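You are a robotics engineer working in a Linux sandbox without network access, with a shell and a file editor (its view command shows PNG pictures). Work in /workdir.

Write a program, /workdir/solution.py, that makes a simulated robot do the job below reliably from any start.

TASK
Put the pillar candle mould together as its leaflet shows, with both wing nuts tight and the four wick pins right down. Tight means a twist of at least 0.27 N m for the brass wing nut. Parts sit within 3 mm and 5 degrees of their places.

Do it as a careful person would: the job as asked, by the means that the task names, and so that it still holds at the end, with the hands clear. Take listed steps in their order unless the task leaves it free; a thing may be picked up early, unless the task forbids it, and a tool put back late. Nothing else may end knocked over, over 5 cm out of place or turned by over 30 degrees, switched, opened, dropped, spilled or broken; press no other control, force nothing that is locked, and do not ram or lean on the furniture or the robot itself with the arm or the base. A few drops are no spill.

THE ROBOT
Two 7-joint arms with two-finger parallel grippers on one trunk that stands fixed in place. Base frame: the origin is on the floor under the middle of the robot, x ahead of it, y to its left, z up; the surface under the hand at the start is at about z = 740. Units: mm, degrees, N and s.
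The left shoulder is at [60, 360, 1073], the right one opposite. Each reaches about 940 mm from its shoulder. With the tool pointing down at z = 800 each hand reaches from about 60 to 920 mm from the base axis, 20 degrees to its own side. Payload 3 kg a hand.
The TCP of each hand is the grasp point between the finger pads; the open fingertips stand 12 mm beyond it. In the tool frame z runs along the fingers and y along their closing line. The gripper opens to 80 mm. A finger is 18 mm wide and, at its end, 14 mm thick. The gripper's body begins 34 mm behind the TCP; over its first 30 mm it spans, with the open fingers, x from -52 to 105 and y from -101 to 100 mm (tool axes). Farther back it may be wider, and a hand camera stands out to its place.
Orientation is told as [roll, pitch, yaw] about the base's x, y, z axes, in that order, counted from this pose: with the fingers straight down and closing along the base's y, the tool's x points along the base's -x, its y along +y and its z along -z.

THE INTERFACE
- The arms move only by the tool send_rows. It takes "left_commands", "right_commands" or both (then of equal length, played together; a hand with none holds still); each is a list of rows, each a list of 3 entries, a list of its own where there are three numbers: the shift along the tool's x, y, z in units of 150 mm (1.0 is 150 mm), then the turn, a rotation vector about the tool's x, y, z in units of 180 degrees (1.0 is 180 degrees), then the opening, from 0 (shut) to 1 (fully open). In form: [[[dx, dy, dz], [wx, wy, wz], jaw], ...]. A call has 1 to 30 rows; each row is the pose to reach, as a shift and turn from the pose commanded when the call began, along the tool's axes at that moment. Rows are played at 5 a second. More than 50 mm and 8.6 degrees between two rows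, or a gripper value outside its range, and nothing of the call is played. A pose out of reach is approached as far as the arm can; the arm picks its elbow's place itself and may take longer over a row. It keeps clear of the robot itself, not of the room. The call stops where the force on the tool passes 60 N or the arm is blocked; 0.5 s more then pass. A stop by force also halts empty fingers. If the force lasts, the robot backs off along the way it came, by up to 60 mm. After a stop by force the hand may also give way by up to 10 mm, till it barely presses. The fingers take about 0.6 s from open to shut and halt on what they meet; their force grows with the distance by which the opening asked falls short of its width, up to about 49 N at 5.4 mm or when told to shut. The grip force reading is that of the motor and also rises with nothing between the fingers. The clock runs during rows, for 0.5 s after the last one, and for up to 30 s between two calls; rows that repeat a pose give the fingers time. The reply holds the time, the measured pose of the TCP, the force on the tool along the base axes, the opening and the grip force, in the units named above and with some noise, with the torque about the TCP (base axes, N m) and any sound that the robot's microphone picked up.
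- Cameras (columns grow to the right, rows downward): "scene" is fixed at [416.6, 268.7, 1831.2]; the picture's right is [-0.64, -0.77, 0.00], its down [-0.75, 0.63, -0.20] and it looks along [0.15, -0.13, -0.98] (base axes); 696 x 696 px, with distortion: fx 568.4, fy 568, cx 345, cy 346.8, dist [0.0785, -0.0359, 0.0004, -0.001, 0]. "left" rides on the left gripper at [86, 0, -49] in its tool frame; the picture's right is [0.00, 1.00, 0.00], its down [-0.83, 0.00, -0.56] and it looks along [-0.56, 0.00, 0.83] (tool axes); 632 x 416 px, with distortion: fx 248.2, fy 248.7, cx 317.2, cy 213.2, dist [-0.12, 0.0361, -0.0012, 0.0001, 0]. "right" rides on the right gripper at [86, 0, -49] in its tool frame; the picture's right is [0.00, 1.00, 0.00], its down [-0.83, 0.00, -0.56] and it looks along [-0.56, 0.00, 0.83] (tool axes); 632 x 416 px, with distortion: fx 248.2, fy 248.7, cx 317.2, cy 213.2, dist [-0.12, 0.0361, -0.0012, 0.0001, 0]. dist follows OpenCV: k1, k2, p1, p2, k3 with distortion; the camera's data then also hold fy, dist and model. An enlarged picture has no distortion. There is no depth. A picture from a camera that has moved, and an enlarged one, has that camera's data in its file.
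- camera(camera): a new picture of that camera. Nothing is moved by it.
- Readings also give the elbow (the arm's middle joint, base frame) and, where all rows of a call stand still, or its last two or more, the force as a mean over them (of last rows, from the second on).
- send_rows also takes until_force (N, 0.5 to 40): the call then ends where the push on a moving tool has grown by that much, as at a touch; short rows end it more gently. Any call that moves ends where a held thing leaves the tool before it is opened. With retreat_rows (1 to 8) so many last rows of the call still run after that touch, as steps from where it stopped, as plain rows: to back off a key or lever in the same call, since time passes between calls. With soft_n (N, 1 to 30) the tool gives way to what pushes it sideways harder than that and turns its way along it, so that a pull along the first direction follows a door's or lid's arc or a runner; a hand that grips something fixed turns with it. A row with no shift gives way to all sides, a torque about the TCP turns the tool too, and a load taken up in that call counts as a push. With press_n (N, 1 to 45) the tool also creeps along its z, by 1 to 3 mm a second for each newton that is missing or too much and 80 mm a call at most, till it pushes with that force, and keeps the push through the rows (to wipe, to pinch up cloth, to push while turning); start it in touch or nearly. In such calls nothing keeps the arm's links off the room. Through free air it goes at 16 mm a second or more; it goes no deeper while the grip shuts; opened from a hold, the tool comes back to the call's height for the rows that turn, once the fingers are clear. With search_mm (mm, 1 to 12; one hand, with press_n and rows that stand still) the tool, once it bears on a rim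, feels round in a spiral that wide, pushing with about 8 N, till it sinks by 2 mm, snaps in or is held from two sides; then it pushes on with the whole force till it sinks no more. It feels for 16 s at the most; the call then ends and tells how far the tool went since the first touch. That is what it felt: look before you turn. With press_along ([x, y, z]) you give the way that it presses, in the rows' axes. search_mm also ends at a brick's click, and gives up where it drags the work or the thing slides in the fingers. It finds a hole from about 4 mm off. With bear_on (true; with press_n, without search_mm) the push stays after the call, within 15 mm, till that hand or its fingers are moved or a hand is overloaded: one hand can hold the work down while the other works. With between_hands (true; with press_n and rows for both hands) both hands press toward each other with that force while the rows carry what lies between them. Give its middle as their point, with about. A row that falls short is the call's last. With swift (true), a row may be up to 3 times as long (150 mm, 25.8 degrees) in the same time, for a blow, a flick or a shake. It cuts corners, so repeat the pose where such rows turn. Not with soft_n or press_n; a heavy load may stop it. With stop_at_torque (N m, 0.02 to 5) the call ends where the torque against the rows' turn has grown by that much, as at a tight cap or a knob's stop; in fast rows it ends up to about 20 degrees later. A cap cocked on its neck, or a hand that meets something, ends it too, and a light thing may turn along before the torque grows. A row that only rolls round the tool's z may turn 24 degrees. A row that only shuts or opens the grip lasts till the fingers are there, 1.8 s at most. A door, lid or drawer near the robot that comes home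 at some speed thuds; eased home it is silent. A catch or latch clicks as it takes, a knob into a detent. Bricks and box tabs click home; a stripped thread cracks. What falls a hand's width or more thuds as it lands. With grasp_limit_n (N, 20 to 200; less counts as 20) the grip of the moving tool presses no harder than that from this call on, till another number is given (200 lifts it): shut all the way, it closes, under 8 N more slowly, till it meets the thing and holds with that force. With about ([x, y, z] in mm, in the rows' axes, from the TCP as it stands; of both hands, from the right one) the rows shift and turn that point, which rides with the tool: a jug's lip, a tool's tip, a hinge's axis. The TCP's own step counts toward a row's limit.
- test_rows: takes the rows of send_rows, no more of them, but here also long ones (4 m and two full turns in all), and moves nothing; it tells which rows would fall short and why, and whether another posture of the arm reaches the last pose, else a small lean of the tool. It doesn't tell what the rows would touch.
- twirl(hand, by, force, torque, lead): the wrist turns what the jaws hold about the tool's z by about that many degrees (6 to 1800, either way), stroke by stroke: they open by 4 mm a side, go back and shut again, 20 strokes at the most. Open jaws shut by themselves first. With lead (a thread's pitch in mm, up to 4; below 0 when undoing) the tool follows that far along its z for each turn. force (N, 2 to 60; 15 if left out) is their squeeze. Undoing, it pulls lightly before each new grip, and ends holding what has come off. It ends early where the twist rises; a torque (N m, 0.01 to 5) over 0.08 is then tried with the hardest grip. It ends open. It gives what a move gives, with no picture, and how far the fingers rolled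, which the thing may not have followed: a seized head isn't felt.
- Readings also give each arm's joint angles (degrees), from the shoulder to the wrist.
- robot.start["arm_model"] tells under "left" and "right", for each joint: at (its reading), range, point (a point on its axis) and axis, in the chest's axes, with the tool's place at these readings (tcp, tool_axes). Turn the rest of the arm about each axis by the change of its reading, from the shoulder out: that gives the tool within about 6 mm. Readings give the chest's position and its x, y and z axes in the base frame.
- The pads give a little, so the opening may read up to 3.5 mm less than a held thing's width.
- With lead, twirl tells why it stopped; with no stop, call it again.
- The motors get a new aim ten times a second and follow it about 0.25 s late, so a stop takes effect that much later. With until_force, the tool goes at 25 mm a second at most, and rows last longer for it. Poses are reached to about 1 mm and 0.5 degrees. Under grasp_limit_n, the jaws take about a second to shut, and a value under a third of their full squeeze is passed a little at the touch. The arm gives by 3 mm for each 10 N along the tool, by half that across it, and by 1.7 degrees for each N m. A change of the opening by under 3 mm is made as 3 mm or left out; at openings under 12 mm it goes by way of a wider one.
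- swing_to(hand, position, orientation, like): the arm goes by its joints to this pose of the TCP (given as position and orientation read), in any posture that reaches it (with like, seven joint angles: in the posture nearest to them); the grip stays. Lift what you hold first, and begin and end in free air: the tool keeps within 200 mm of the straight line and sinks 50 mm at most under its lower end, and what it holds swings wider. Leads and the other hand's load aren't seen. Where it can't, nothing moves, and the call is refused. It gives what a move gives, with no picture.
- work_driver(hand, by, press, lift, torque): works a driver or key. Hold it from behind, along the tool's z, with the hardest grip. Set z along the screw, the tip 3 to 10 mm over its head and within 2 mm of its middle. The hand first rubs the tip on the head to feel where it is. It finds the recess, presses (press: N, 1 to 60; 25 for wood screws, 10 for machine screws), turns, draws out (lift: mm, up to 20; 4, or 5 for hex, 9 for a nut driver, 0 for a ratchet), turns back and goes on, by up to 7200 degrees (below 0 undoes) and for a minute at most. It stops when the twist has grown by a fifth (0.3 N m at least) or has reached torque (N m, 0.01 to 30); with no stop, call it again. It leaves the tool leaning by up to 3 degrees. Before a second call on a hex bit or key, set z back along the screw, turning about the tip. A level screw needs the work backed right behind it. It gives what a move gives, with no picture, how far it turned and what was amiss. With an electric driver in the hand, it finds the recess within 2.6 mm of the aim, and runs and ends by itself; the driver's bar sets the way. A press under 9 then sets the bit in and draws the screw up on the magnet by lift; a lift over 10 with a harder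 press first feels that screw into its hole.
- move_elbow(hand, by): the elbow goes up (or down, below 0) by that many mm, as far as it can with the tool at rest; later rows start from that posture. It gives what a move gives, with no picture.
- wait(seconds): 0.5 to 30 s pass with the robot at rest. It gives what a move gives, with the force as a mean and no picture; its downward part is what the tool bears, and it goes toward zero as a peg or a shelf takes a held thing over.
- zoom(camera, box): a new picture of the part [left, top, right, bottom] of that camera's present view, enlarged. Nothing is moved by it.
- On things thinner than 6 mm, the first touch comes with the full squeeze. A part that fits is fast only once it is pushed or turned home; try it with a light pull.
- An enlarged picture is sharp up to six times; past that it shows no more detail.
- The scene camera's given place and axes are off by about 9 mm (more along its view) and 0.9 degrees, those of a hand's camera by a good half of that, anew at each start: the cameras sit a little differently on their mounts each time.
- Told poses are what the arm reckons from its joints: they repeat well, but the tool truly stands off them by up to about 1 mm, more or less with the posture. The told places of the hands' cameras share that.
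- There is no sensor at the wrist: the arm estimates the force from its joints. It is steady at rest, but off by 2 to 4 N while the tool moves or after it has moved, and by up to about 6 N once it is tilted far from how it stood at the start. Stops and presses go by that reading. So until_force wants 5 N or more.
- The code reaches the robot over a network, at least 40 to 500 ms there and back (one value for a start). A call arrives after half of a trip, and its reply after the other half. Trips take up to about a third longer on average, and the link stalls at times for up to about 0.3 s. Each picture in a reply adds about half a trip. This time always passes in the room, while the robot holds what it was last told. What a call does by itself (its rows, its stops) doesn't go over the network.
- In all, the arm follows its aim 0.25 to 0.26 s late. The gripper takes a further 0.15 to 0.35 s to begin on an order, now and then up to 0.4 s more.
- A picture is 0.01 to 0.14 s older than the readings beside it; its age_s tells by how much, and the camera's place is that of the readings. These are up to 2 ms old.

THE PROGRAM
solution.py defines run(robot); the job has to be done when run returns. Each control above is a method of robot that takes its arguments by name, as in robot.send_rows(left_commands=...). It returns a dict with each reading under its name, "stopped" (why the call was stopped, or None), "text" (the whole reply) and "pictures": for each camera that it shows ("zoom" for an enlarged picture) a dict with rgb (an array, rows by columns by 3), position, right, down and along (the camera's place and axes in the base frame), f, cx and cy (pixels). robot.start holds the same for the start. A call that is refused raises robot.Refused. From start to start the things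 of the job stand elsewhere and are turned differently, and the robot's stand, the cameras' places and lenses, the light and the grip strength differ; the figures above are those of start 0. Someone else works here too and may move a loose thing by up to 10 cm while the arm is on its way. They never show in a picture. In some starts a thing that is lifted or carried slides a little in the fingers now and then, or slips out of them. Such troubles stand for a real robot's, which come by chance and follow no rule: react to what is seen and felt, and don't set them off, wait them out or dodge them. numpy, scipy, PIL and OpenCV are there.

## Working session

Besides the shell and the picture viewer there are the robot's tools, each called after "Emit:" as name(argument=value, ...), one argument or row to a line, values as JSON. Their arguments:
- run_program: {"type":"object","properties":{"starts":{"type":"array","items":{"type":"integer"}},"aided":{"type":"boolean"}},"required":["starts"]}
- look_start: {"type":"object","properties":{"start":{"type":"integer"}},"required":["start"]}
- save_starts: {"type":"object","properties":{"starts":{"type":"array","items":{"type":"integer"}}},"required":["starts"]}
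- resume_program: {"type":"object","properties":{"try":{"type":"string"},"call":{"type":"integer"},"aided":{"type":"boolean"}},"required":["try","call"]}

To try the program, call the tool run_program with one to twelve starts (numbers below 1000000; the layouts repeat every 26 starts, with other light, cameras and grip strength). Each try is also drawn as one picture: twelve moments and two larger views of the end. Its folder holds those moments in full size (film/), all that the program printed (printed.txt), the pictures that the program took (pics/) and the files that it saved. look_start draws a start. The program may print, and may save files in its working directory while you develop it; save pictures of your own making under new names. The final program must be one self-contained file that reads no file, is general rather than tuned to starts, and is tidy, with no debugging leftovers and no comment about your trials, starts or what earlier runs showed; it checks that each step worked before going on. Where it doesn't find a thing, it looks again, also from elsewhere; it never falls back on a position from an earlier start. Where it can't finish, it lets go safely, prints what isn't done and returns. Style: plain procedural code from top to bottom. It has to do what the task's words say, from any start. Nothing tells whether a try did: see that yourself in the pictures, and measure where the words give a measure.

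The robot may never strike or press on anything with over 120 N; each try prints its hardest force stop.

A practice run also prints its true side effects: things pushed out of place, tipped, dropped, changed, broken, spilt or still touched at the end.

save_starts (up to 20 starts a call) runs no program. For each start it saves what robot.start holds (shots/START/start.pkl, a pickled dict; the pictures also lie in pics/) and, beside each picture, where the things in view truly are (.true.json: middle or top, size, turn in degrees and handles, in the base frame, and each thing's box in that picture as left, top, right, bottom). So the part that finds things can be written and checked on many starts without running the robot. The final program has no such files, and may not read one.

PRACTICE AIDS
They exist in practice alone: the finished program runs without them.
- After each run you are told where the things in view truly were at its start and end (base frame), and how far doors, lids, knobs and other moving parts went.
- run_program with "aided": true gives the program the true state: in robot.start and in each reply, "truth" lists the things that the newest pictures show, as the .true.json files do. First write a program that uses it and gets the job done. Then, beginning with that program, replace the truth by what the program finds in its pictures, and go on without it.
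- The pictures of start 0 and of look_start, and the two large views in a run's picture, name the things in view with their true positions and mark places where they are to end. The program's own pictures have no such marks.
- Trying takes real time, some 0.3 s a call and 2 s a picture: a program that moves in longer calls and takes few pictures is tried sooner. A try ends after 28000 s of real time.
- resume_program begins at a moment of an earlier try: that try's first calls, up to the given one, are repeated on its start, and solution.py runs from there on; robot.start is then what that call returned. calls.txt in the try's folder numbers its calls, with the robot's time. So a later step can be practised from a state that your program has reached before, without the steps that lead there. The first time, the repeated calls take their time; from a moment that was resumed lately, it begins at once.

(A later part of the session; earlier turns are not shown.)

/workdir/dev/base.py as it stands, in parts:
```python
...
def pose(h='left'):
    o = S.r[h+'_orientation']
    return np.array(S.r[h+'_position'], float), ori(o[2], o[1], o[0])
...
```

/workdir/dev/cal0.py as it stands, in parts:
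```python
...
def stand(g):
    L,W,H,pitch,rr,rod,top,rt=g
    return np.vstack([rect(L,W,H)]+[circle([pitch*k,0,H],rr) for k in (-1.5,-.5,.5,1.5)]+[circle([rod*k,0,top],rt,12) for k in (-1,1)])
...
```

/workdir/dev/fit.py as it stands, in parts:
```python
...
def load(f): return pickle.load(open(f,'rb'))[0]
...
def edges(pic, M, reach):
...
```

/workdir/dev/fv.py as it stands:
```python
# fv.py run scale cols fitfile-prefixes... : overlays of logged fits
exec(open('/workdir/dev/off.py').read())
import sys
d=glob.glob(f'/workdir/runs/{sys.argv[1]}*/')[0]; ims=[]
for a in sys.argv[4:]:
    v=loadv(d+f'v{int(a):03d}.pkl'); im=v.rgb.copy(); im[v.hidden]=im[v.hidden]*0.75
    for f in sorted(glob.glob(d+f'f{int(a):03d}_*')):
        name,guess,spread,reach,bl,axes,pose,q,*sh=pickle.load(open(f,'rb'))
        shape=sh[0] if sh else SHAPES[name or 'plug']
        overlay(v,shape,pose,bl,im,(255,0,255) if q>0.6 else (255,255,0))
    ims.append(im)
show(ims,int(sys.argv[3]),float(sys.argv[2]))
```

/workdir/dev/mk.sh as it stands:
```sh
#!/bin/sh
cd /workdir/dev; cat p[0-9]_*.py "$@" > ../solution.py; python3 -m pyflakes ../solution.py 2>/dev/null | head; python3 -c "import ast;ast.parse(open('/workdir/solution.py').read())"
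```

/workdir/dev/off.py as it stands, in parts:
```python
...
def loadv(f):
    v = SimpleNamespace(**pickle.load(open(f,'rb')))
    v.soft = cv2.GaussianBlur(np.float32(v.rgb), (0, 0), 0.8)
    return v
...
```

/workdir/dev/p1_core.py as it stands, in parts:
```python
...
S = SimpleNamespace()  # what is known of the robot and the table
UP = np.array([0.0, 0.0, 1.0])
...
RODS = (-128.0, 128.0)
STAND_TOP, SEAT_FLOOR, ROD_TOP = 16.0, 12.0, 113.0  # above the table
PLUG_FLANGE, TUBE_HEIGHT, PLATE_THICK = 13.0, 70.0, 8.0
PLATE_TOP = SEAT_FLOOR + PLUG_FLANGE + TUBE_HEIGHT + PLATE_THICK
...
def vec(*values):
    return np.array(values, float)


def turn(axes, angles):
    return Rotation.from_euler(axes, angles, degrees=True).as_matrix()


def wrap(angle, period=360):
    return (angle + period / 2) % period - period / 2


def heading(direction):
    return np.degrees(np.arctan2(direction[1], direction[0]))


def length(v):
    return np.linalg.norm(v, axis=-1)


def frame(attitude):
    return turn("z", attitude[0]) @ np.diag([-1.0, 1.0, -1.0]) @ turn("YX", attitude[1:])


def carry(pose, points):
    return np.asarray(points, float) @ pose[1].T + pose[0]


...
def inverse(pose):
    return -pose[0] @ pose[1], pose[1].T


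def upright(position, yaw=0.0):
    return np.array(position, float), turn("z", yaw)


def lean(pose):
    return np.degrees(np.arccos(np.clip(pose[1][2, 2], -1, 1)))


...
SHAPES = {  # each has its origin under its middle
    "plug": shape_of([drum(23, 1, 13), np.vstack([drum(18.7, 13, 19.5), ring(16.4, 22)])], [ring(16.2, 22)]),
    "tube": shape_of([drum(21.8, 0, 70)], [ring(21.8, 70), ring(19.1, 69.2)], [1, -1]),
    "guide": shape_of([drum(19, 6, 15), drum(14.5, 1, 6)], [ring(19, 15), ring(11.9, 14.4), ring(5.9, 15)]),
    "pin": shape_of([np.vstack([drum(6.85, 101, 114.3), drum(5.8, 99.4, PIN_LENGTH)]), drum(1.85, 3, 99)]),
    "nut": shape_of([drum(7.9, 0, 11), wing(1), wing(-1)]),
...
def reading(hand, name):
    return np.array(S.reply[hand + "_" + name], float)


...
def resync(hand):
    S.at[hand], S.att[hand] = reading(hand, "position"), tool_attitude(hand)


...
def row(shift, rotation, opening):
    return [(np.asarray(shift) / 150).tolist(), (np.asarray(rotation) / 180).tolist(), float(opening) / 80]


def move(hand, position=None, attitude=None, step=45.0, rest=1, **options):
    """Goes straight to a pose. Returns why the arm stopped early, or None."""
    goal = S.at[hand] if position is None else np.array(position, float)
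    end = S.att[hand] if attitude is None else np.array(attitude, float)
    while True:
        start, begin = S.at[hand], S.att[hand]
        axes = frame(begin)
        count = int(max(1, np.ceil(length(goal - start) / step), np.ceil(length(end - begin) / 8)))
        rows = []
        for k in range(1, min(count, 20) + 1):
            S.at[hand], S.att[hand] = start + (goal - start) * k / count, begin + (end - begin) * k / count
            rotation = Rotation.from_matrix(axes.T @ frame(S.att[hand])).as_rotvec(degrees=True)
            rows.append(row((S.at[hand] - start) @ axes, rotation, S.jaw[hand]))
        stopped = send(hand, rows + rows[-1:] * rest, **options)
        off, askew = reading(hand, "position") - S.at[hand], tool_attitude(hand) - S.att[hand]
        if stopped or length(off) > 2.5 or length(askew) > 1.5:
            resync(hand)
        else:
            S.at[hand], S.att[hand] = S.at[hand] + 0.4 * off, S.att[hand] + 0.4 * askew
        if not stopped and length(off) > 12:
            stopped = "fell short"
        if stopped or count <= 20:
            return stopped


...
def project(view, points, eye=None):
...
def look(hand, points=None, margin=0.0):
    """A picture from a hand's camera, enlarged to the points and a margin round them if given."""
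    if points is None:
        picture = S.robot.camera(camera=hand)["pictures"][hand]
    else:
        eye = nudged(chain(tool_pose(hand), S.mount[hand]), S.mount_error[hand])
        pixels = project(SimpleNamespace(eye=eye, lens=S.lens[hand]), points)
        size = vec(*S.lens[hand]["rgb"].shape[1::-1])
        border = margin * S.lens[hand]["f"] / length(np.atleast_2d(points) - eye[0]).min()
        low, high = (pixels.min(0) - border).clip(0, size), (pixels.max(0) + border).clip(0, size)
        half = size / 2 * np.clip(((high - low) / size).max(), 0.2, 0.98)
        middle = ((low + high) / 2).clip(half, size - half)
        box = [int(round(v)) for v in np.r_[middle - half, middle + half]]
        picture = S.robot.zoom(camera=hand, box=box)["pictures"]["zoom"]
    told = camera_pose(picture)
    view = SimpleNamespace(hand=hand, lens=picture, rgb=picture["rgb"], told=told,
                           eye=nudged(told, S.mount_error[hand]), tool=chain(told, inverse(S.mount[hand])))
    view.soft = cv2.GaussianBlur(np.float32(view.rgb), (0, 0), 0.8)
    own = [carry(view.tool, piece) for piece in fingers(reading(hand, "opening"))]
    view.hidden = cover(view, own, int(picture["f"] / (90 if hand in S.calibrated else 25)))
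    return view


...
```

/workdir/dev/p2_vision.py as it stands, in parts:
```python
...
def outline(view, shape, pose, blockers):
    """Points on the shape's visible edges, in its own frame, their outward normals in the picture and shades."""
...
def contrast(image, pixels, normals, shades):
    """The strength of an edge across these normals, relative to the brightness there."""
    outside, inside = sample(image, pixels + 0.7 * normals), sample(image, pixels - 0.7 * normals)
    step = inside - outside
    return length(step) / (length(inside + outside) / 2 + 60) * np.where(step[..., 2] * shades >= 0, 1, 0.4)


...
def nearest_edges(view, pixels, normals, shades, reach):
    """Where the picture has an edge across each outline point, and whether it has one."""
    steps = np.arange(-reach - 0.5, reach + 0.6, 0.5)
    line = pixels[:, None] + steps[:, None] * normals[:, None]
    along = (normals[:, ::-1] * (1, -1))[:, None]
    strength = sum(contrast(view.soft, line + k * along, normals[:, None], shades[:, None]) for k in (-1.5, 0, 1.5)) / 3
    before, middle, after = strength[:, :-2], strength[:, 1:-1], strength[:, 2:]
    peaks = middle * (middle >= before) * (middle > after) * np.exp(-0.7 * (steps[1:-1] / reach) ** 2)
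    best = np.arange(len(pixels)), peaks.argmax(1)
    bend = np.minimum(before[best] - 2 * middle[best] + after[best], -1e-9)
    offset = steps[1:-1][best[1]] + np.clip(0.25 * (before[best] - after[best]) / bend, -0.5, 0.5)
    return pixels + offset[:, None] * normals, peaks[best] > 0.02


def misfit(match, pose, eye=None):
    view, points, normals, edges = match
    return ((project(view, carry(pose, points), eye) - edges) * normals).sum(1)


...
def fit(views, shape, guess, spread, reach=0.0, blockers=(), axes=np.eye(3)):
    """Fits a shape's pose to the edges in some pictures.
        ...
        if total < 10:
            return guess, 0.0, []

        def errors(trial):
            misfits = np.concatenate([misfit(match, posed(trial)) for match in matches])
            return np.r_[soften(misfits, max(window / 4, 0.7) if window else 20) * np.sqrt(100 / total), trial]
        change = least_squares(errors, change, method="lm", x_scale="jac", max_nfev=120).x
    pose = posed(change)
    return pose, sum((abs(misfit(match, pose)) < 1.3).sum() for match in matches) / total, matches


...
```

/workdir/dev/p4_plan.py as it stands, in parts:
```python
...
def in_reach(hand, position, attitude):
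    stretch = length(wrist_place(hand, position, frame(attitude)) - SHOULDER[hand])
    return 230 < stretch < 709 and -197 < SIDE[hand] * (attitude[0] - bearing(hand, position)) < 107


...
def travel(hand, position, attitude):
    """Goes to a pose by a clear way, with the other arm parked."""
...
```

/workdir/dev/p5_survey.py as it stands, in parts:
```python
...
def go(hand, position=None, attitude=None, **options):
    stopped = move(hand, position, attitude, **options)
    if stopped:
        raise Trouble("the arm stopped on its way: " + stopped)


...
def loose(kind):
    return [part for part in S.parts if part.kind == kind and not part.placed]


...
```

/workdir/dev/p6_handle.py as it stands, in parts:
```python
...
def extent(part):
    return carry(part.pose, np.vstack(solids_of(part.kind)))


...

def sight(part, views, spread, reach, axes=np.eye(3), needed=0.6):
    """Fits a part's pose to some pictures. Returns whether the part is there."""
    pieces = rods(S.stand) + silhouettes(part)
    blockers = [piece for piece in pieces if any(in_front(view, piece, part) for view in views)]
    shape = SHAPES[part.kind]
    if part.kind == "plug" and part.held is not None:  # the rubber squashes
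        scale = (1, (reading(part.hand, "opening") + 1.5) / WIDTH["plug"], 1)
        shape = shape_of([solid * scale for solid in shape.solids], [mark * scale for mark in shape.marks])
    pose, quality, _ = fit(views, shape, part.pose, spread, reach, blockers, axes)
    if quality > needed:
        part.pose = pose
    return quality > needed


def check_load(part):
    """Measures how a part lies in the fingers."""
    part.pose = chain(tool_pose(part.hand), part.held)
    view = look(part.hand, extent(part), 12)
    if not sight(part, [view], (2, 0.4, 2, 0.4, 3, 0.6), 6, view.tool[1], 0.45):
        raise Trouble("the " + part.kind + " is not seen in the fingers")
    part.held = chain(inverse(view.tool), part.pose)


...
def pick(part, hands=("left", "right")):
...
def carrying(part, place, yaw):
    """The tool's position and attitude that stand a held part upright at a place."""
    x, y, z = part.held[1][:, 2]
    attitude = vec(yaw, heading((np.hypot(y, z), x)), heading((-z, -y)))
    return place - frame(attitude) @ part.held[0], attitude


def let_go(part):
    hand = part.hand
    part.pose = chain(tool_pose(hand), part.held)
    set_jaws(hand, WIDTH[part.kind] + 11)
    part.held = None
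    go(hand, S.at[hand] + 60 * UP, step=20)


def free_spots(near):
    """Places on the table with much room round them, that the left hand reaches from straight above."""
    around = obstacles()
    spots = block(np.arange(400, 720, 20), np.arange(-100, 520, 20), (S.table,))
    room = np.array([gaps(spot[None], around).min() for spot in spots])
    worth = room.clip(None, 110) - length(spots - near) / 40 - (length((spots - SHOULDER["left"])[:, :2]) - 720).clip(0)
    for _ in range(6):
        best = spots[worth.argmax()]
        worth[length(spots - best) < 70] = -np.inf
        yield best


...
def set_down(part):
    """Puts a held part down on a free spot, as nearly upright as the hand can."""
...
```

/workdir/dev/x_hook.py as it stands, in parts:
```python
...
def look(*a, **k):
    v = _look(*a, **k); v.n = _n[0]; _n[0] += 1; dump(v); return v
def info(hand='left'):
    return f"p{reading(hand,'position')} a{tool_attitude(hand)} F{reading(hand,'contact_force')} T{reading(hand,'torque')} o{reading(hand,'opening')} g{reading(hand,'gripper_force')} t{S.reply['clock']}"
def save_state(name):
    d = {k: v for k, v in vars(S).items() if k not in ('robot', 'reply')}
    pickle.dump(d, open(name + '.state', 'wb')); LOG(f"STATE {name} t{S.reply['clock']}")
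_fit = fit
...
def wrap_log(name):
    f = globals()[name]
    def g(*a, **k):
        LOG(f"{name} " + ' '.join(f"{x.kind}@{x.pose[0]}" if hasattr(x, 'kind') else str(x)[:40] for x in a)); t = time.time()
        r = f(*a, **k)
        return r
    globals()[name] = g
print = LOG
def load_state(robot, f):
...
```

```bash
cd /workdir/dev && python3 - <<'E'
s=open('p1_core.py').read()
s=s.replace('''        if stopped or length(off) > 2.5 or length(askew) > 1.5:
            resync(hand)
        else:
''','''        free = reading(hand, "contact_force")[2] < 5
        if stopped or free and (length(off) > 2.5 or length(askew) > 1.5):
            resync(hand)
        elif free:
''')
open('p1_core.py','w').write(s)
E
./mk.sh x_hook.py x_run.py; sed -n 190,197p ../runs/022_start0/calls.txt
```

```text
190 279.9 s send_rows
191 281.3 s send_rows
192 282.4 s send_rows
193 284.0 s send_rows
194 286.5 s send_rows
195 288.1 s send_rows
196 288.3 s zoom
197 290.1 s send_rows
```

Emit:
resume_program(
  try="022_start0",
  call=196,
)

```text
start 0: the program ran to its end; ended at 370 s after 54 calls; force stops 0; side effects: pm plate is still touched; picture: runs/023_start0/film.png
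truly, at the start (base frame, mm): mould stand middle [670.0, 136.0, 796.0], turned -99.0 degrees; red tip plug middle [702.0, 510.0, 751.0], turned -131.0 degrees; mould tube middle [612.0, 506.0, 775.0], turned 60.0 degrees; blue pin guide middle [836.0, -110.0, 747.0], turned 60.0 degrees; wick pin middle [545.0, -138.0, 803.0], turned -65.0 degrees; red tip plug middle [764.0, 389.0, 751.0], turned 11.0 degrees; mould tube middle [509.0, 323.0, 775.0], turned 128.0 degrees; blue pin guide middle [551.0, 118.0, 747.0], turned 159.0 degrees; wick pin middle [583.0, -120.0, 803.0], turned -65.0 degrees; red tip plug middle [680.0, 358.0, 751.0], turned 70.0 degrees; mould tube middle [398.0, 386.0, 775.0], turned -179.0 degrees; blue pin guide middle [461.0, 66.0, 747.0], turned -54.0 degrees; wick pin middle [623.0, -100.0, 803.0], turned -65.0 degrees; red tip plug middle [842.0, 418.0, 751.0], turned -108.0 degrees; mould tube middle [907.0, 491.0, 775.0], turned 88.0 degrees; blue pin guide middle [586.0, 221.0, 747.0], turned 168.0 degrees
truly, at the end (base frame, mm): mould stand middle [670.0, 136.0, 796.0], turned -99.0 degrees; red tip plug middle [658.0, 57.0, 763.0], turned 39.0 degrees; mould tube middle [667.0, 110.0, 800.0], turned 63.0 degrees; blue pin guide middle [836.0, -110.0, 747.0], turned 60.0 degrees; wick pin middle [545.0, -138.0, 803.0], turned -65.0 degrees; red tip plug middle [675.0, 162.0, 763.0], turned 17.0 degrees; mould tube middle [658.0, 58.0, 800.0], turned 131.0 degrees; blue pin guide middle [551.0, 118.0, 747.0], turned 159.0 degrees; wick pin middle [583.0, -120.0, 803.0], turned -65.0 degrees; red tip plug middle [684.0, 216.0, 763.0], turned -41.0 degrees; mould tube middle [676.0, 163.0, 800.0], turned -177.0 degrees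; blue pin guide middle [461.0, 66.0, 747.0], turned -54.0 degrees; wick pin middle [623.0, -100.0, 803.0], turned -65.0 degrees; red tip plug middle [667.0, 110.0, 763.0], turned -108.0 degrees; mould tube middle [683.0, 216.0, 800.0], turned 126.0 degrees; blue pin guide middle [586.0, 221.0, 747.0], turned 168.0 degrees
```

```bash
cd /workdir/runs/023_start0 && grep -v '^    l' log.txt | cut -c1-200; tail -4 log.txt | cut -c1-260
```

```text
pick tube@[907.27 493.05 739.9 ]
  fit tube v0 q0.95 n158 d[-0.54 -0.74 -0.04] r[ 0.04 -0.04  0.2 ]
set_down tube@[906.73 492.31 739.86]
  fit tube v1 q0.52 n98 d[ 0.12  0.2  -0.34] r[-0.04  0.19  0.08]
let_go tube@[539.5  479.54 752.39]
pick tube@[540.28 479.99 739.9 ]
  fit tube v2 q0.94 n176 d[1.12 0.44 0.22] r[ 0.07 -0.11 -1.31]
  fit tube v3 q0.89 n157 d[ 0.56 -0.09 -0.23] r[-0.12  0.01  0.06]
let_go tube@[682.67 216.16 781.05]
STATE tubes t340.6
  fit plate v4 q0.93 n250 d[-3.05 -1.53  0.4 ] r[ 0.04 -0.06 -0.35]
beam top 4.800000000000068
pick plate@[799.95  87.47 752.3 ]
  fit plate v5 q0.85 n244 d[ 0.59  0.81 -0.05] r[-0.01 -0.   -0.08]
  fit plate v6 q0.91 n205 d[ 2.69 -0.24  0.52] r[-0.12 -0.73  0.05]
(array([-0.85, -0.45, 13.25]), array([[-0.  ,  0.96,  0.27],
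       [ 1.  ,  0.  , -0.  ],
       [-0.  ,  0.27, -0.96]]))
STATE plate t369.9
(array([-0.85, -0.45, 13.25]), array([[-0.  ,  0.96,  0.27],
       [ 1.  ,  0.  , -0.  ],
       [-0.  ,  0.27, -0.96]]))
STATE plate t369.9
```

```bash
cd /workdir/dev && tail -8 ../runs/023_start0/log.txt | head -4 | cut -c1-200; tail -2 ../runs/023_start0/calls.txt; cat > x_run.py <<'E'


for n in ('pick', 'set_down', 'let_go'): wrap_log(n)
def run(robot):
    load_state(robot, '023_start0/plate')
    plate = loose('plate')[0]
    place = carry(S.stand, (0, 0, PLATE_TOP - PLATE_THICK))
    yaw = heading(S.stand[1][:, 0]) + 90
    pos, att = carrying(plate, place, yaw)
    travel('left', pos + 28 * UP, att); check_load(plate)
    pos, att = carrying(plate, place, yaw)
    att[0] += wrap(heading(S.stand[1][:, 0]) - heading((frame(att) @ plate.held[1])[:, 0]), 180)
    pos, att = carrying(plate, place, att[0]); print(pos, att)
    go('left', pos + 22 * UP, att); look('left')
    print(move('left', pos - 8 * UP, step=4, until_force=8)); print('depth', S.at['left'] - pos)
    let_go(plate); plate.placed = True
    sight(plate, [look('left')], (3, 3, 3, 2, 2, 2), 4); print(carry(inverse(S.stand), plate.pose[0]), lean(plate.pose))
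    save_state('plate')
    nut = loose('nut')[0]; c = nut.pose[0]
    travel('left', c + 90 * UP, (0, 0, 0)); v = look('left'); res = []
    for yaw in range(0, 360, 15):
        R = turn('z', yaw) @ turn('x', 90)
        p, q, m = _fit([v], SHAPES['nut'], (c + 7.9 * UP - R @ (0, 0, 9), R), (5, 5, .1, .5, 8, 15), 8, (), turn('z', yaw)); res.append((q, yaw, p))
    print([(round(float(q), 2), y) for q, y, p in res])
    nut.pose = max(res, key=lambda r: r[0])[2]
    sight(nut, [look('left', extent(nut), 15)], (3, 3, .1, 3, 3, 5), 3); print(nut.pose)
    pick(nut); check_load(nut); set_down(nut); print(lean(nut.pose))
    look('left', extent(nut), 25)
    save_state('nut')
E
./mk.sh x_hook.py x_run.py
```

```text
    l 5r e[ 0.27 -0.48  0.15] p[800.8  87.8 765.8] a[-184.8    15.1     0.19] F[-1.1  0.1 -0.4] T[ 0.12 -0.24 -0.2 ] o41.0 g0.2 t366.6 {'until_force': 10} 
    l 3r e[ 0.06 -0.19  0.09] p[800.7  87.9 765.8] a[-184.8    15.      0.19] F[-0.8 -0.2 -0.3] T[ 0.13 -0.11 -0.23] o28.1 g49.0 t368.5  
    l 3r e[-0.13  0.12 -0.35] p[800.4  88.4 785.3] a[-184.8    15.1     0.19] F[-1.7 -1.3 -3.7] T[ 0.2  -0.53 -0.37] o28.1 g49.3 t369.9  
  fit plate v6 q0.91 n205 d[ 2.69 -0.24  0.52] r[-0.12 -0.73  0.05]
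249 369.9 s send_rows
250 370.1 s zoom
```

Emit:
resume_program(
  try="023_start0",
  call=250,
)

```text
start 0: the program ran to its end; ended at 421 s after 35 calls; force stops 0; side effects: none; picture: runs/024_start0/film.png
truly, at the start (base frame, mm): mould stand middle [670.0, 136.0, 796.0], turned -99.0 degrees; red tip plug middle [702.0, 510.0, 751.0], turned -131.0 degrees; mould tube middle [612.0, 506.0, 775.0], turned 60.0 degrees; blue pin guide middle [836.0, -110.0, 747.0], turned 60.0 degrees; wick pin middle [545.0, -138.0, 803.0], turned -65.0 degrees; red tip plug middle [764.0, 389.0, 751.0], turned 11.0 degrees; mould tube middle [509.0, 323.0, 775.0], turned 128.0 degrees; blue pin guide middle [551.0, 118.0, 747.0], turned 159.0 degrees; wick pin middle [583.0, -120.0, 803.0], turned -65.0 degrees; red tip plug middle [680.0, 358.0, 751.0], turned 70.0 degrees; mould tube middle [398.0, 386.0, 775.0], turned -179.0 degrees; blue pin guide middle [461.0, 66.0, 747.0], turned -54.0 degrees; wick pin middle [623.0, -100.0, 803.0], turned -65.0 degrees; red tip plug middle [842.0, 418.0, 751.0], turned -108.0 degrees; mould tube middle [907.0, 491.0, 775.0], turned 88.0 degrees; blue pin guide middle [586.0, 221.0, 747.0], turned 168.0 degrees
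truly, at the end (base frame, mm): mould stand middle [670.0, 136.0, 796.0], turned -99.0 degrees; red tip plug middle [658.0, 57.0, 763.0], turned 39.0 degrees; mould tube middle [667.0, 110.0, 800.0], turned 63.0 degrees; blue pin guide middle [836.0, -110.0, 747.0], turned 60.0 degrees; wick pin middle [545.0, -138.0, 803.0], turned -65.0 degrees; red tip plug middle [675.0, 162.0, 763.0], turned 17.0 degrees; mould tube middle [658.0, 58.0, 800.0], turned 131.0 degrees; blue pin guide middle [551.0, 118.0, 747.0], turned 159.0 degrees; wick pin middle [583.0, -120.0, 803.0], turned -65.0 degrees; red tip plug middle [684.0, 216.0, 763.0], turned -41.0 degrees; mould tube middle [676.0, 163.0, 800.0], turned -177.0 degrees; blue pin guide middle [461.0, 66.0, 747.0], turned -54.0 degrees; wick pin middle [623.0, -100.0, 803.0], turned -65.0 degrees; red tip plug middle [667.0, 110.0, 763.0], turned -108.0 degrees; mould tube middle [683.0, 216.0, 800.0], turned 126.0 degrees; blue pin guide middle [586.0, 221.0, 747.0], turned 168.0 degrees
```

```bash
cd /workdir/runs/024_start0 && cat log.txt | cut -c1-220
```

```text
    l 4r e[-0.1   0.4   0.22] p[800.5  88.8 886.1] a[-184.8    15.1     0.19] F[-2.6 -1.2 -2.9] T[ 0.24 -0.64 -0.18] o27.8 g48.8 t371.9  
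    l 2r e[ 0.18  0.42 -0.28] p[783.1  95.3 885.6] a[-184.8    15.      0.09] F[-1.5 -1.2 -2.5] T[-0.03 -0.31 -0.23] o27.8 g48.8 t373.0  
    l 21r e[-0.29  0.01  0.33] p[682.2 133.3 886.2] a[-25.4   15.7    0.19] F[ 0.1 -1.2 -2.7] T[ 0.25 -0.24 -0.24] o27.8 g48.9 t378.0  
    l 4r e[-0.14 -0.12 -0.48] p[672.3 137.  885.4] a[-9.2  15.8   0.09] F[ 0.5 -1.  -3.3] T[ 0.07 -0.32 -0.3 ] o27.8 g49.0 t379.6  
    l 2r e[-0.24 -0.12 -0.18] p[672.2 137.  885.7] a[-9.2  15.8   0.09] F[ 0.4 -1.  -3.3] T[ 0.08 -0.32 -0.31] o27.8 g49.7 t380.7  
    l 2r e[ 0.06 -0.72 -0.38] p[672.5 136.4 875.5] a[-9.3  15.4   0.28] F[-0.8 -0.1 -2.4] T[-0.08 -0.33  0.06] o27.8 g49.0 t381.9  
  fit plate v0 q0.93 n207 d[-0.1   0.28  0.66] r[ 0.07  3.49 -0.09]
[671.96 137.24 848.5 ] [-9.18 12.22  0.22]
    l 2r e[ 0.34 -0.14  0.1 ] p[672.3 137.1 870.6] a[-9.2  12.3   0.29] F[-1.  -0.7 -2. ] T[ 0.23 -0.39 -0.29] o27.8 g49.2 t383.5  
    l 9r e[ 1.24 -0.44  9.2 ] p[673.2 136.8 849.7] a[-9.2  12.3   0.19] F[-1.9 -1.2 -2.6] T[ 0.31 -0.53 -0.19] o27.8 g49.1 t386.2 {'until_force': 8} stopped in row 8 (left hand): the force on the tool changed by as much 
stopped in row 8 (left hand): the force on the tool changed by as much as was asked; the commanded pose now lies on the row's line, as far along as the tool got
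depth [ 1.24 -0.44  1.2 ]
let_go plate@[669.72 136.61 861.84]
    l 3r e[-0.9  0.6  0. ] p[672.3 137.4 849.7] a[-9.2  12.3   0.19] F[-1.8 -1.  -0.6] T[ 0.29 -0.4  -0.15] o38.9 g0.0 t387.9  
    l 4r e[-1.   0.7  0. ] p[672.2 137.5 909.7] a[-9.2  12.2   0.19] F[-1.1 -1.5 -0.6] T[ 0.29 -0.4  -0.28] o38.9 g0.1 t389.5  
  fit plate v2 q1.00 n229 d[-0.71  0.94 -0.63] r[ 0.08 -0.15  0.01]
[-0.59  0.42 95.58] 0.1323746097843571
STATE plate t389.5
    l 6r e[-1.68  0.06 -1.  ] p[494.8 239.3 908.7] a[0.2 0.  0.4] F[-0.3 -1.9 -0.2] T[ 0.39 -0.31  0.03] o38.9 g0.1 t391.8  
    l 2r e[0.12 0.06 0.1 ] p[496.6 239.3 909.8] a[0.2 0.  0.4] F[-1.3 -1.6 -0.4] T[ 0.39 -0.42  0.04] o38.9 g0.1 t393.0  
    l 3r e[ 0.02 -0.04 -0.3 ] p[496.5 239.2 829.6] a[ 0.2 -0.  -0.3] F[-1.  -1.6  1.4] T[ 0.34 -0.18 -0.06] o38.9 g0.1 t394.3  
[(0.56, 0), (0.52, 15), (0.52, 30), (0.45, 45), (0.52, 60), (0.55, 75), (0.55, 90), (0.62, 105), (0.57, 120), (0.55, 135), (0.52, 150), (0.59, 165), (0.81, 180), (0.87, 195), (0.87, 210), (0.52, 225), (0.4, 240), (0.31, 
  fit nut v4 q0.96 n113 d[-0.52  0.26 -0.  ] r[ 1.25 -2.26  0.49]
(array([497.91, 229.92, 747.79]), array([[-0.97,  0.  , -0.24],
       [-0.24, -0.01,  0.97],
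       [ 0.  ,  1.  ,  0.01]]))
pick nut@[497.91 229.92 747.79]
    l 11r e[-0.84  0.01 -0.78] p[493.5 244.5 829. ] a[-76.4  -10.     0.19] F[-0.6 -1.2 -0.9] T[ 0.1  -0.44 -0.19] o51.8 g0.1 t399.3  
    l 2r e[ 0.06 -0.49  0.52] p[494.4 244.  830.3] a[-76.4  -10.     0.19] F[-0.7 -0.8 -1.2] T[ 0.2  -0.52 -0.28] o51.8 g0.0 t400.4  
    l 2r e[0.26 0.01 0.01] p[494.6 244.5 823.4] a[-76.4  -10.     0.19] F[-1.2 -0.5 -0.6] T[ 0.12 -0.29 -0.19] o51.8 g0.0 t401.5  
  fit nut v5 q0.95 n105 d[ 0.18 -0.07 -0.18] r[-0.99 -0.33 -0.37]
    l 3r e[0.49 0.46 0.08] p[495.1 244.9 778.2] a[-76.4  -10.    -0.19] F[-2.4 -0.3 -0.5] T[ 0.11 -0.64 -0.01] o51.8 g0.2 t403.3  
    l 5r e[0.39 0.36 0.28] p[495.  244.8 753.4] a[-76.4 -10.   -0.1] F[-1.  -0.7 -0.1] T[ 0.2  -0.39  0.01] o51.8 g0.1 t405.3 {'until_force': 10} 
    l 3r e[0.63 0.02 0.67] p[495.4 244.6 753.9] a[-76.4  -10.    -0.29] F[-1.5 -0.3  2.4] T[ 0.07 -0.2  -0.12] o38.6 g48.8 t407.5  
    l 3r e[-0.31  0.46 -0.62] p[494.3 244.9 772.5] a[-76.4  -10.    -0.19] F[-1.9 -0.1 -2. ] T[-0.25 -0.38 -0.16] o38.6 g48.9 t408.8  
  fit nut v6 q0.97 n128 d[-0.7  -0.   -0.25] r[-0.26 -0.77  0.02]
set_down nut@[498.   229.73 766.58]
    l 10r e[ 0.16  0.56 -0.27] p[411.4 302.3 772.6] a[ -9.7 -10.2   0. ] F[ 0.  -1.7  0.2] T[ 0.07 -0.34 -0.12] o38.6 g49.0 t412.4  
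    l 2r e[-0.54 -0.54 -0.27] p[410.7 301.2 772.6] a[ -9.7 -10.2   0. ] F[ 0.1 -1.3  0.2] T[-0.06 -0.29 -0.1 ] o38.6 g49.0 t413.6  
    l 2r e[-0.14 -0.54  0.17] p[411.1 301.2 765.9] a[ -9.2 -10.2   0. ] F[-1.6 -1.2  1.6] T[ 0.14 -0.23 -0.09] o38.6 g48.9 t414.7  
  fit nut v7 q0.95 n125 d[-0.07  0.34  0.42] r[-0.15  0.2  -0.29]
    l 5r e[-0.18 -0.42  0.61] p[410.9 301.3 753.7] a[ -9.3 -10.2   0. ] F[-1.8 -0.9  4.4] T[ 0.06 -0.46 -0.16] o38.6 g49.0 t416.9  
let_go nut@[426.57 298.76 759.87]
    l 3r e[ 0.39  0.45 -0.03] p[411.4 302.  753.3] a[ -9.2 -10.2   0. ] F[-1.6 -1.2  2.4] T[ 0.21 -0.47 -0.2 ] o49.4 g0.0 t418.4  
    l 4r e[ 0.29  0.25 -0.33] p[411.3 301.8 813. ] a[ -9.3 -10.1  -0.1] F[-1.7 -0.9  1. ] T[ 0.08 -0.41 -0.24] o49.4 g0.2 t420.1  
91.3326272521941
STATE nut t420.1
```

```bash
cd /workdir/dev && tail -1 ../runs/024_start0/calls.txt; cat > x_run.py <<'E'


for n in ('pick', 'set_down', 'let_go'): wrap_log(n)
def run(robot):
    load_state(robot, '024_start0/nut')
    nut = loose('nut')[0]
    pick(nut); check_load(nut); set_down(nut); print('lean', lean(nut.pose))
    nut.pose = upright([*carry(nut.pose, (0, 0, 3))[:2], S.table], heading(nut.pose[1][:, 0]))
    pick(nut); check_load(nut)
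    place = carry(S.stand, (RODS[0], 0, ROD_TOP))
    pos, att = carrying(nut, place, -150)
    travel('left', pos + 10 * UP, att); check_load(nut); look('left', place[None], 20)
    pos, att = carrying(nut, place, -150); print(pos, att, nut.held)
    go('left', pos + 4 * UP, att)
    print(move('left', pos - 9 * UP, step=3, until_force=6)); print('depth', S.at['left'] - pos)
    look('left', place[None], 20)
    save_state('onrod')
E
./mk.sh x_hook.py x_run.py
```

```text
285 420.3 s zoom
```

Emit:
resume_program(
  try="024_start0",
  call=285,
)

```text
start 0: the program crashed; ended at 435 s after 7 calls; force stops 0; side effects: none; picture: runs/025_start0/film.png
truly, at the start (base frame, mm): mould stand middle [670.0, 136.0, 796.0], turned -99.0 degrees; red tip plug middle [702.0, 510.0, 751.0], turned -131.0 degrees; mould tube middle [612.0, 506.0, 775.0], turned 60.0 degrees; blue pin guide middle [836.0, -110.0, 747.0], turned 60.0 degrees; wick pin middle [545.0, -138.0, 803.0], turned -65.0 degrees; red tip plug middle [764.0, 389.0, 751.0], turned 11.0 degrees; mould tube middle [509.0, 323.0, 775.0], turned 128.0 degrees; blue pin guide middle [551.0, 118.0, 747.0], turned 159.0 degrees; wick pin middle [583.0, -120.0, 803.0], turned -65.0 degrees; red tip plug middle [680.0, 358.0, 751.0], turned 70.0 degrees; mould tube middle [398.0, 386.0, 775.0], turned -179.0 degrees; blue pin guide middle [461.0, 66.0, 747.0], turned -54.0 degrees; wick pin middle [623.0, -100.0, 803.0], turned -65.0 degrees; red tip plug middle [842.0, 418.0, 751.0], turned -108.0 degrees; mould tube middle [907.0, 491.0, 775.0], turned 88.0 degrees; blue pin guide middle [586.0, 221.0, 747.0], turned 168.0 degrees
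truly, at the end (base frame, mm): mould stand middle [670.0, 136.0, 796.0], turned -99.0 degrees; red tip plug middle [658.0, 57.0, 763.0], turned 39.0 degrees; mould tube middle [667.0, 110.0, 800.0], turned 63.0 degrees; blue pin guide middle [836.0, -110.0, 747.0], turned 60.0 degrees; wick pin middle [545.0, -138.0, 803.0], turned -65.0 degrees; red tip plug middle [675.0, 162.0, 763.0], turned 17.0 degrees; mould tube middle [658.0, 58.0, 800.0], turned 131.0 degrees; blue pin guide middle [551.0, 118.0, 747.0], turned 159.0 degrees; wick pin middle [583.0, -120.0, 803.0], turned -65.0 degrees; red tip plug middle [684.0, 216.0, 763.0], turned -41.0 degrees; mould tube middle [676.0, 163.0, 800.0], turned -177.0 degrees; blue pin guide middle [461.0, 66.0, 747.0], turned -54.0 degrees; wick pin middle [623.0, -100.0, 803.0], turned -65.0 degrees; red tip plug middle [667.0, 110.0, 763.0], turned -108.0 degrees; mould tube middle [683.0, 216.0, 800.0], turned 126.0 degrees; blue pin guide middle [586.0, 221.0, 747.0], turned 168.0 degrees
Traceback (most recent call last):
  File "solution.py", line 964, in run
    pick(nut); check_load(nut); set_down(nut); print('lean', lean(nut.pose))
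    ~~~~^^^^^
  File "solution.py", line 946, in g
    r = f(*a, **k)
  File "solution.py", line 825, in pick
    raise Trouble("the " + part.kind + " is not where it was")
<run_path>.Trouble: the nut is not where it was
```

```bash
cd /workdir/runs/025_start0 && cat log.txt | cut -c1-200; tail -1 calls.txt
```

```text
pick nut@[426.34 298.58 747.98]
    l 2r e[-0.8   0.4   0.47] p[411.1 301.7 823.8] a[ -9.4 -10.1  -0.1] F[-0.9 -1.5 -0.2] T[ 0.31 -0.43 -0.16] o52.4 g0.1 t422.0  
    l 2r e[-0.1  -0.2   0.57] p[411.8 301.1 823.9] a[ -9.4 -10.1  -0.1] F[-1.2 -1.1  0. ] T[ 0.24 -0.5  -0.19] o52.4 g0.1 t423.1  
    l 21r e[-0.08  0.43  0.33] p[411.5 301.4 823.7] a[-159.09   38.1     0.06] F[-2.1 -1.3 -0.4] T[ 0.05 -0.53 -0.14] o52.4 g0.0 t428.0  
    l 5r e[ 0.07 -0.32 -0.43] p[411.6 300.6 822.9] a[-185.72   46.8    -0.05] F[-2.5  0.3 -0.8] T[-0.15 -0.58 -0.11] o52.4 g0.1 t432.2  
    l 2r e[ 0.07 -0.42 -0.23] p[411.6 300.5 823.1] a[-186.22   46.7    -0.05] F[-2.  -0.2 -0.8] T[-0.03 -0.24 -0.01] o52.4 g0.0 t433.3  
    l 2r e[ 0.87 -0.82  1.57] p[412.4 300.1 824.9] a[-186.62   46.7    -0.05] F[-1.6  0.  -1.2] T[ 0.12 -0.06 -0.06] o52.4 g0.0 t434.4  
  fit nut v0 q0.60 n94 d[-0.52 -1.29  0.02] r[1.48 1.39 2.22]
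292 434.7 s zoom
```

```bash
cd /workdir/dev && python3 fv.py 025 0.8 2 0; python3 - <<'E'
import pickle,numpy as np
np.set_printoptions(suppress=True, linewidth=200, precision=3)
st=pickle.load(open('/workdir/shots/0/start.pkl','rb'))
m=st['arm_model']['left']
print(type(m), m.keys() if isinstance(m,dict) else '')
print(m)
E
```

```text
<class 'dict'> dict_keys(['at', 'range', 'point', 'axis', 'slides', 'tcp', 'tool_axes'])
{'at': [12.8, 13.17, 4.31, 106.36, -1.14, 60.53, 17.71], 'range': [[-164.0, 164.0], [-99.0, 99.0], [-164.0, 164.0], [6.0, 174.0], [-164.0, 164.0], [-33.0, 179.0], [-209.0, 119.0]], 'point': [[60.0, 360.0, 0.0], [60.0, 360.0, 0.0], [130.2, 344.0, 307.7], [206.9, 320.3, 288.9], [564.8, 208.8, 171.7], [564.8, 208.8, 171.7], [648.7, 182.3, 64.7]], 'axis': [[0.0, 0.0, -1.0], [0.2216, 0.9751, 0.0], [-0.2222, 0.0505, -0.9737], [0.2923, 0.9562, -0.0171], [-0.8299, 0.2625, 0.4923], [0.3016, 0.9534, 0.0002], [0.0003, -0.0003, 1.0]], 'slides': [False, False, False, False, False, False, False], 'tcp': [648.7, 182.3, -35.3], 'tool_axes': [[-1.0, -0.0028, 0.0003], [-0.0028, 1.0, 0.0003], [-0.0003, 0.0003, -1.0]]}
```

View /workdir/dev/m.png

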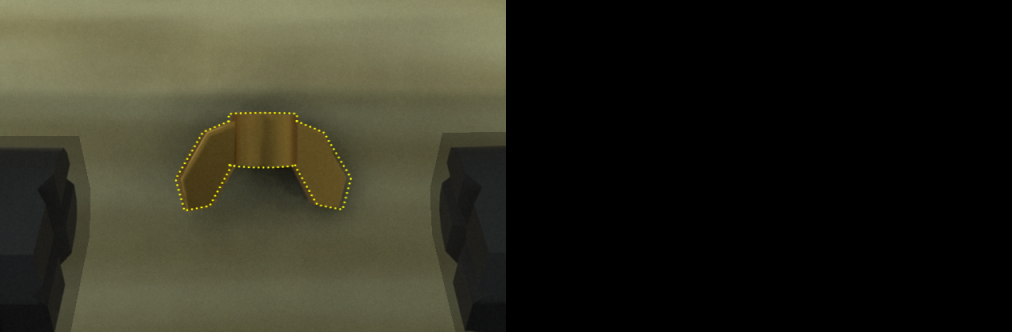

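```bash
cd /workdir/dev && python3 - <<'E'
exec(open('/workdir/dev/off.py').read())
S.table=739.9
import itertools
cases=[('025',0),('024',4),('024',5),('024',7),('022',16),('022',3),('022',8),('023',1),('021',15),('021',2)]
for run,n in cases:
    d=glob.glob(f'/workdir/runs/{run}*/')[0]; v=loadv(d+f'v{n:03d}.pkl')
    name,guess,spread,reach,bl,axes,pose,q,shape=pickle.load(open(sorted(glob.glob(d+f'f{n:03d}_*'))[0],'rb'))
    pts,nr,sh=outline(v,shape,pose,bl); px=project(v,carry(pose,pts)); e,f=nearest_edges(v,px,nr,sh,2.5)
    mis=((e-px)*nr).sum(1); st=contrast(v.soft,e,nr,sh)
    p2,q2,_=fit([v],shape,pose,(2,2,2,2,2,2),0,bl)
    print(run,n,name,round(q,2),'scale %.1f'%(v.lens['f']/length(pose[0]-v.eye[0])),'found %.2f'%f.mean(),'mis',np.percentile(mis[f],[10,50,90]),'str',np.percentile(st*100,[10,25,50,90]),'free',round(q2,2),p2[0]-pose[0])
E
```

```text
025 0 nut 0.6 scale 5.2 found 0.88 mis [-1.52 -0.03  1.44] str [ 2.16  4.49  6.99 14.01] free 0.78 [-0.53 -0.39 -6.85]
024 4 nut 0.96 scale 6.1 found 1.00 mis [-0.73 -0.09  0.43] str [ 6.45  7.79 12.57 19.8 ] free 0.96 [ 0.03  0.   -0.06]
024 5 nut 0.95 scale 5.2 found 1.00 mis [-0.6  -0.07  0.42] str [ 5.16  6.04  7.76 16.03] free 0.99 [ 0.08 -0.29 -0.32]
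024 7 nut 0.95 scale 7.6 found 0.98 mis [-0.39 -0.08  0.61] str [ 4.33  6.72 11.24 17.37] free 0.95 [ 0.01  0.02 -0.  ]
022 16 tube 0.56 scale 2.8 found 0.95 mis [-0.67 -0.07  2.05] str [ 1.92  4.87  9.52 24.84] free 0.8 [-0.01  0.03 -0.12]
022 3 plug 0.64 scale 3.8 found 0.98 mis [-1.78  0.17  1.8 ] str [ 5.25  7.62 11.81 38.06] free 0.74 [-1.59 -1.81  3.02]
022 8 plug 0.69 scale 3.8 found 0.98 mis [-1.17  0.34  1.83] str [ 6.49  9.88 15.51 41.1 ] free 0.71 [-0.94 -0.39  1.98]
023 1 tube 0.52 scale 2.9 found 0.52 mis [-0.38 -0.07  0.38] str [ 0.28  0.61  2.92 20.22] free 0.52 [-0.02  0.04  0.01]
021 15 plug 0.6 scale 3.7 found 0.90 mis [-1.3   0.53  1.77] str [ 3.91  9.09 14.27 38.22] free 0.74 [-1.28 -0.46  2.67]
021 2 None 0.87 scale 3.0 found 0.96 mis [-0.75 -0.09  0.85] str [ 6.8  15.38 23.39 42.88] free 0.91 [-0.02 -0.07 -0.05]
```

```bash
cd /workdir/dev && python3 - <<'E'
s=open('p2_vision.py').read()
s=s.replace('''    return pixels + offset[:, None] * normals, peaks[best] > 0.02''','''    edges = pixels + offset[:, None] * normals
    lengthwise = contrast(view.soft, edges[:, None], along, 0)[:, 0]
    return edges, (peaks[best] > 0.016) & (lengthwise < 0.6 * middle[best])''')
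s=s.replace("(abs(misfit(match, pose)) < 1.3)","(abs(misfit(match, pose)) < 1.5)")
open('p2_vision.py','w').write(s)
s=open('p1_core.py').read()
s=s.replace('''        border = margin * S.lens[hand]["f"] / length(np.atleast_2d(points) - eye[0]).min()
        low, high = (pixels.min(0) - border).clip(0, size), (pixels.max(0) + border).clip(0, size)
        half = size / 2 * np.clip(((high - low) / size).max(), 0.2, 0.98)''','''        scale = S.lens[hand]["f"] / length(np.atleast_2d(points) - eye[0]).min()
        low, high = (pixels.min(0) - margin * scale).clip(0, size), (pixels.max(0) + margin * scale).clip(0, size)
        half = size / 2 * np.clip(max(*(high - low) / size, scale / 4.5), 0.2, 0.98)''')
open('p1_core.py','w').write(s)
s=open('p4_plan.py').read()
s=s.replace("return 230 < stretch","return 270 < stretch")
open('p4_plan.py','w').write(s)
s=open('p6_handle.py').read()
s=s.replace("np.arange(400, 720, 20)","np.arange(460, 740, 20)").replace("needed=0.6","needed=0.5").replace("view.tool[1], 0.45)","view.tool[1], 0.4)")
open('p6_handle.py','w').write(s)
s=open('x_run.py').read()
s=s.replace("    pick(nut); check_load(nut); set_down(nut); print('lean', lean(nut.pose))","    while lean(nut.pose) > 30:\n        pick(nut); check_load(nut); set_down(nut); print('lean', lean(nut.pose))")
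open('x_run.py','w').write(s)
s=open('x_hook.py').read()
s=s.replace('''t{S.reply['clock']}"\ndef save''','''q{reading(hand,'joint angles').astype(int)} t{S.reply['clock']}"\ndef save''').replace(" T{reading(hand,'torque')}"," Tz{reading(hand,'torque')[2]}")
open('x_hook.py','w').write(s)
E
./mk.sh x_hook.py x_run.py
```

```text
(no output)
```

Emit:
resume_program(
  try="024_start0",
  call=285,
)

```text
start 0: the program crashed; ended at 436 s after 8 calls; force stops 0; side effects: none; picture: runs/026_start0/film.png
truly, at the start (base frame, mm): mould stand middle [670.0, 136.0, 796.0], turned -99.0 degrees; red tip plug middle [702.0, 510.0, 751.0], turned -131.0 degrees; mould tube middle [612.0, 506.0, 775.0], turned 60.0 degrees; blue pin guide middle [836.0, -110.0, 747.0], turned 60.0 degrees; wick pin middle [545.0, -138.0, 803.0], turned -65.0 degrees; red tip plug middle [764.0, 389.0, 751.0], turned 11.0 degrees; mould tube middle [509.0, 323.0, 775.0], turned 128.0 degrees; blue pin guide middle [551.0, 118.0, 747.0], turned 159.0 degrees; wick pin middle [583.0, -120.0, 803.0], turned -65.0 degrees; red tip plug middle [680.0, 358.0, 751.0], turned 70.0 degrees; mould tube middle [398.0, 386.0, 775.0], turned -179.0 degrees; blue pin guide middle [461.0, 66.0, 747.0], turned -54.0 degrees; wick pin middle [623.0, -100.0, 803.0], turned -65.0 degrees; red tip plug middle [842.0, 418.0, 751.0], turned -108.0 degrees; mould tube middle [907.0, 491.0, 775.0], turned 88.0 degrees; blue pin guide middle [586.0, 221.0, 747.0], turned 168.0 degrees
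truly, at the end (base frame, mm): mould stand middle [670.0, 136.0, 796.0], turned -99.0 degrees; red tip plug middle [658.0, 57.0, 763.0], turned 39.0 degrees; mould tube middle [667.0, 110.0, 800.0], turned 63.0 degrees; blue pin guide middle [836.0, -110.0, 747.0], turned 60.0 degrees; wick pin middle [545.0, -138.0, 803.0], turned -65.0 degrees; red tip plug middle [675.0, 162.0, 763.0], turned 17.0 degrees; mould tube middle [658.0, 58.0, 800.0], turned 131.0 degrees; blue pin guide middle [551.0, 118.0, 747.0], turned 159.0 degrees; wick pin middle [583.0, -120.0, 803.0], turned -65.0 degrees; red tip plug middle [684.0, 216.0, 763.0], turned -41.0 degrees; mould tube middle [676.0, 163.0, 800.0], turned -177.0 degrees; blue pin guide middle [461.0, 66.0, 747.0], turned -54.0 degrees; wick pin middle [623.0, -100.0, 803.0], turned -65.0 degrees; red tip plug middle [667.0, 110.0, 763.0], turned -108.0 degrees; mould tube middle [683.0, 216.0, 800.0], turned 126.0 degrees; blue pin guide middle [586.0, 221.0, 747.0], turned 168.0 degrees
Traceback (most recent call last):
  File "solution.py", line 967, in run
    pick(nut); check_load(nut); set_down(nut); print('lean', lean(nut.pose))
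    ~~~~^^^^^
  File "solution.py", line 948, in g
    r = f(*a, **k)
  File "solution.py", line 831, in pick
    go(hand, position + 25 * UP, attitude)
    ~~^^^^^^^^^^^^^^^^^^^^^^^^^^^^^^^^^^^^
  File "solution.py", line 670, in go
    raise Trouble("the arm stopped on its way: " + stopped)
<run_path>.Trouble: the arm stopped on its way: fell short
```

```bash
cd /workdir/runs/026_start0 && grep -v '^    l [23]r' log.txt | cut -c1-200; tail -1 calls.txt
```

```text
pick nut@[426.34 298.58 747.98]
    l 21r e[ 0.54 -0.18 -0.05] p[412.1 300.8 823.3] a[-159.14   38.3    -0.18] F[-2.6 -1.  -0.5] Tz-0.14 o52.4 g0.1 q[  31    3  -20  160 -132   24  -17] t428.0  
    l 5r e[-0.33 -0.32 -0.13] p[411.2 300.6 823.2] a[-185.93   46.8     0.14] F[-1.9  0.1 -0.8] Tz-0.11 o52.4 g0.0 q[ -91   43   74  167 -163   43  -60] t432.1  
  fit nut v0 q0.62 n67 d[-0.37 -1.65 -0.05] r[1.29 2.08 2.21]
293 435.6 s send_rows
```

```bash
cd /workdir/dev
cat > x_run.py <<'E'


def run(robot):
    load_state(robot, '024_start0/nut')
    hand = 'left'
    go(hand, (600, 300, 950), (0, 0, 0)); go(hand)
    start, axes = S.at[hand], frame(S.att[hand]); shown = 0
    for tilt in (48, -33, -48):
      for r in (400, 470, 540, 610, 680, 750, 820):
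        line = ''
        for yaw in range(-195, 106, 15):
            P = vec(60 + r, 360, 755); H = P + 70 * UP
            way = [(start + (H - start) * k / 8, (yaw * k / 8, 0, 0)) for k in range(1, 9)] + [(H, (yaw, tilt * k / 5, 0)) for k in range(1, 6)] + [(P, (yaw, tilt, 0))]
            if r > 750: way = [(p - (70 * (1 - a[1] / tilt), 0, 0), a) for p, a in way]
            rows = [row((p - start) @ axes, Rotation.from_matrix(axes.T @ frame(a)).as_rotvec(degrees=True), 80) for p, a in way]
            try: R = robot.test_rows(left_commands=rows)
            except robot.Refused as e: R = {'text': str(e), 'left hand would fall short': 'R'}
            bad = R.get('left hand would fall short')
            if shown < 1 and not bad or shown in (1, 2) and bad: print({k: v for k, v in R.items() if k != 'pictures'}); shown += 1
            line += ('R' if bad == 'R' else 'x' if bad else '.')
        print(tilt, r, line)
E
./mk.sh x_hook.py x_run.py
```

```text
(no output)
```

Emit:
resume_program(
  try="024_start0",
  call=285,
)

```text
start 0: the program ran to its end; ended at 532 s after 443 calls; force stops 0; side effects: none; picture: runs/027_start0/film.png
truly, at the start (base frame, mm): mould stand middle [670.0, 136.0, 796.0], turned -99.0 degrees; red tip plug middle [702.0, 510.0, 751.0], turned -131.0 degrees; mould tube middle [612.0, 506.0, 775.0], turned 60.0 degrees; blue pin guide middle [836.0, -110.0, 747.0], turned 60.0 degrees; wick pin middle [545.0, -138.0, 803.0], turned -65.0 degrees; red tip plug middle [764.0, 389.0, 751.0], turned 11.0 degrees; mould tube middle [509.0, 323.0, 775.0], turned 128.0 degrees; blue pin guide middle [551.0, 118.0, 747.0], turned 159.0 degrees; wick pin middle [583.0, -120.0, 803.0], turned -65.0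 degrees; red tip plug middle [680.0, 358.0, 751.0], turned 70.0 degrees; mould tube middle [398.0, 386.0, 775.0], turned -179.0 degrees; blue pin guide middle [461.0, 66.0, 747.0], turned -54.0 degrees; wick pin middle [623.0, -100.0, 803.0], turned -65.0 degrees; red tip plug middle [842.0, 418.0, 751.0], turned -108.0 degrees; mould tube middle [907.0, 491.0, 775.0], turned 88.0 degrees; blue pin guide middle [586.0, 221.0, 747.0], turned 168.0 degrees
truly, at the end (base frame, mm): mould stand middle [670.0, 136.0, 796.0], turned -99.0 degrees; red tip plug middle [658.0, 57.0, 763.0], turned 39.0 degrees; mould tube middle [667.0, 110.0, 800.0], turned 63.0 degrees; blue pin guide middle [836.0, -110.0, 747.0], turned 60.0 degrees; wick pin middle [545.0, -138.0, 803.0], turned -65.0 degrees; red tip plug middle [675.0, 162.0, 763.0], turned 17.0 degrees; mould tube middle [658.0, 58.0, 800.0], turned 131.0 degrees; blue pin guide middle [551.0, 118.0, 747.0], turned 159.0 degrees; wick pin middle [583.0, -120.0, 803.0], turned -65.0 degrees; red tip plug middle [684.0, 216.0, 763.0], turned -41.0 degrees; mould tube middle [676.0, 163.0, 800.0], turned -177.0 degrees; blue pin guide middle [461.0, 66.0, 747.0], turned -54.0 degrees; wick pin middle [623.0, -100.0, 803.0], turned -65.0 degrees; red tip plug middle [667.0, 110.0, 763.0], turned -108.0 degrees; mould tube middle [683.0, 216.0, 800.0], turned 126.0 degrees; blue pin guide middle [586.0, 221.0, 747.0], turned 168.0 degrees
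```

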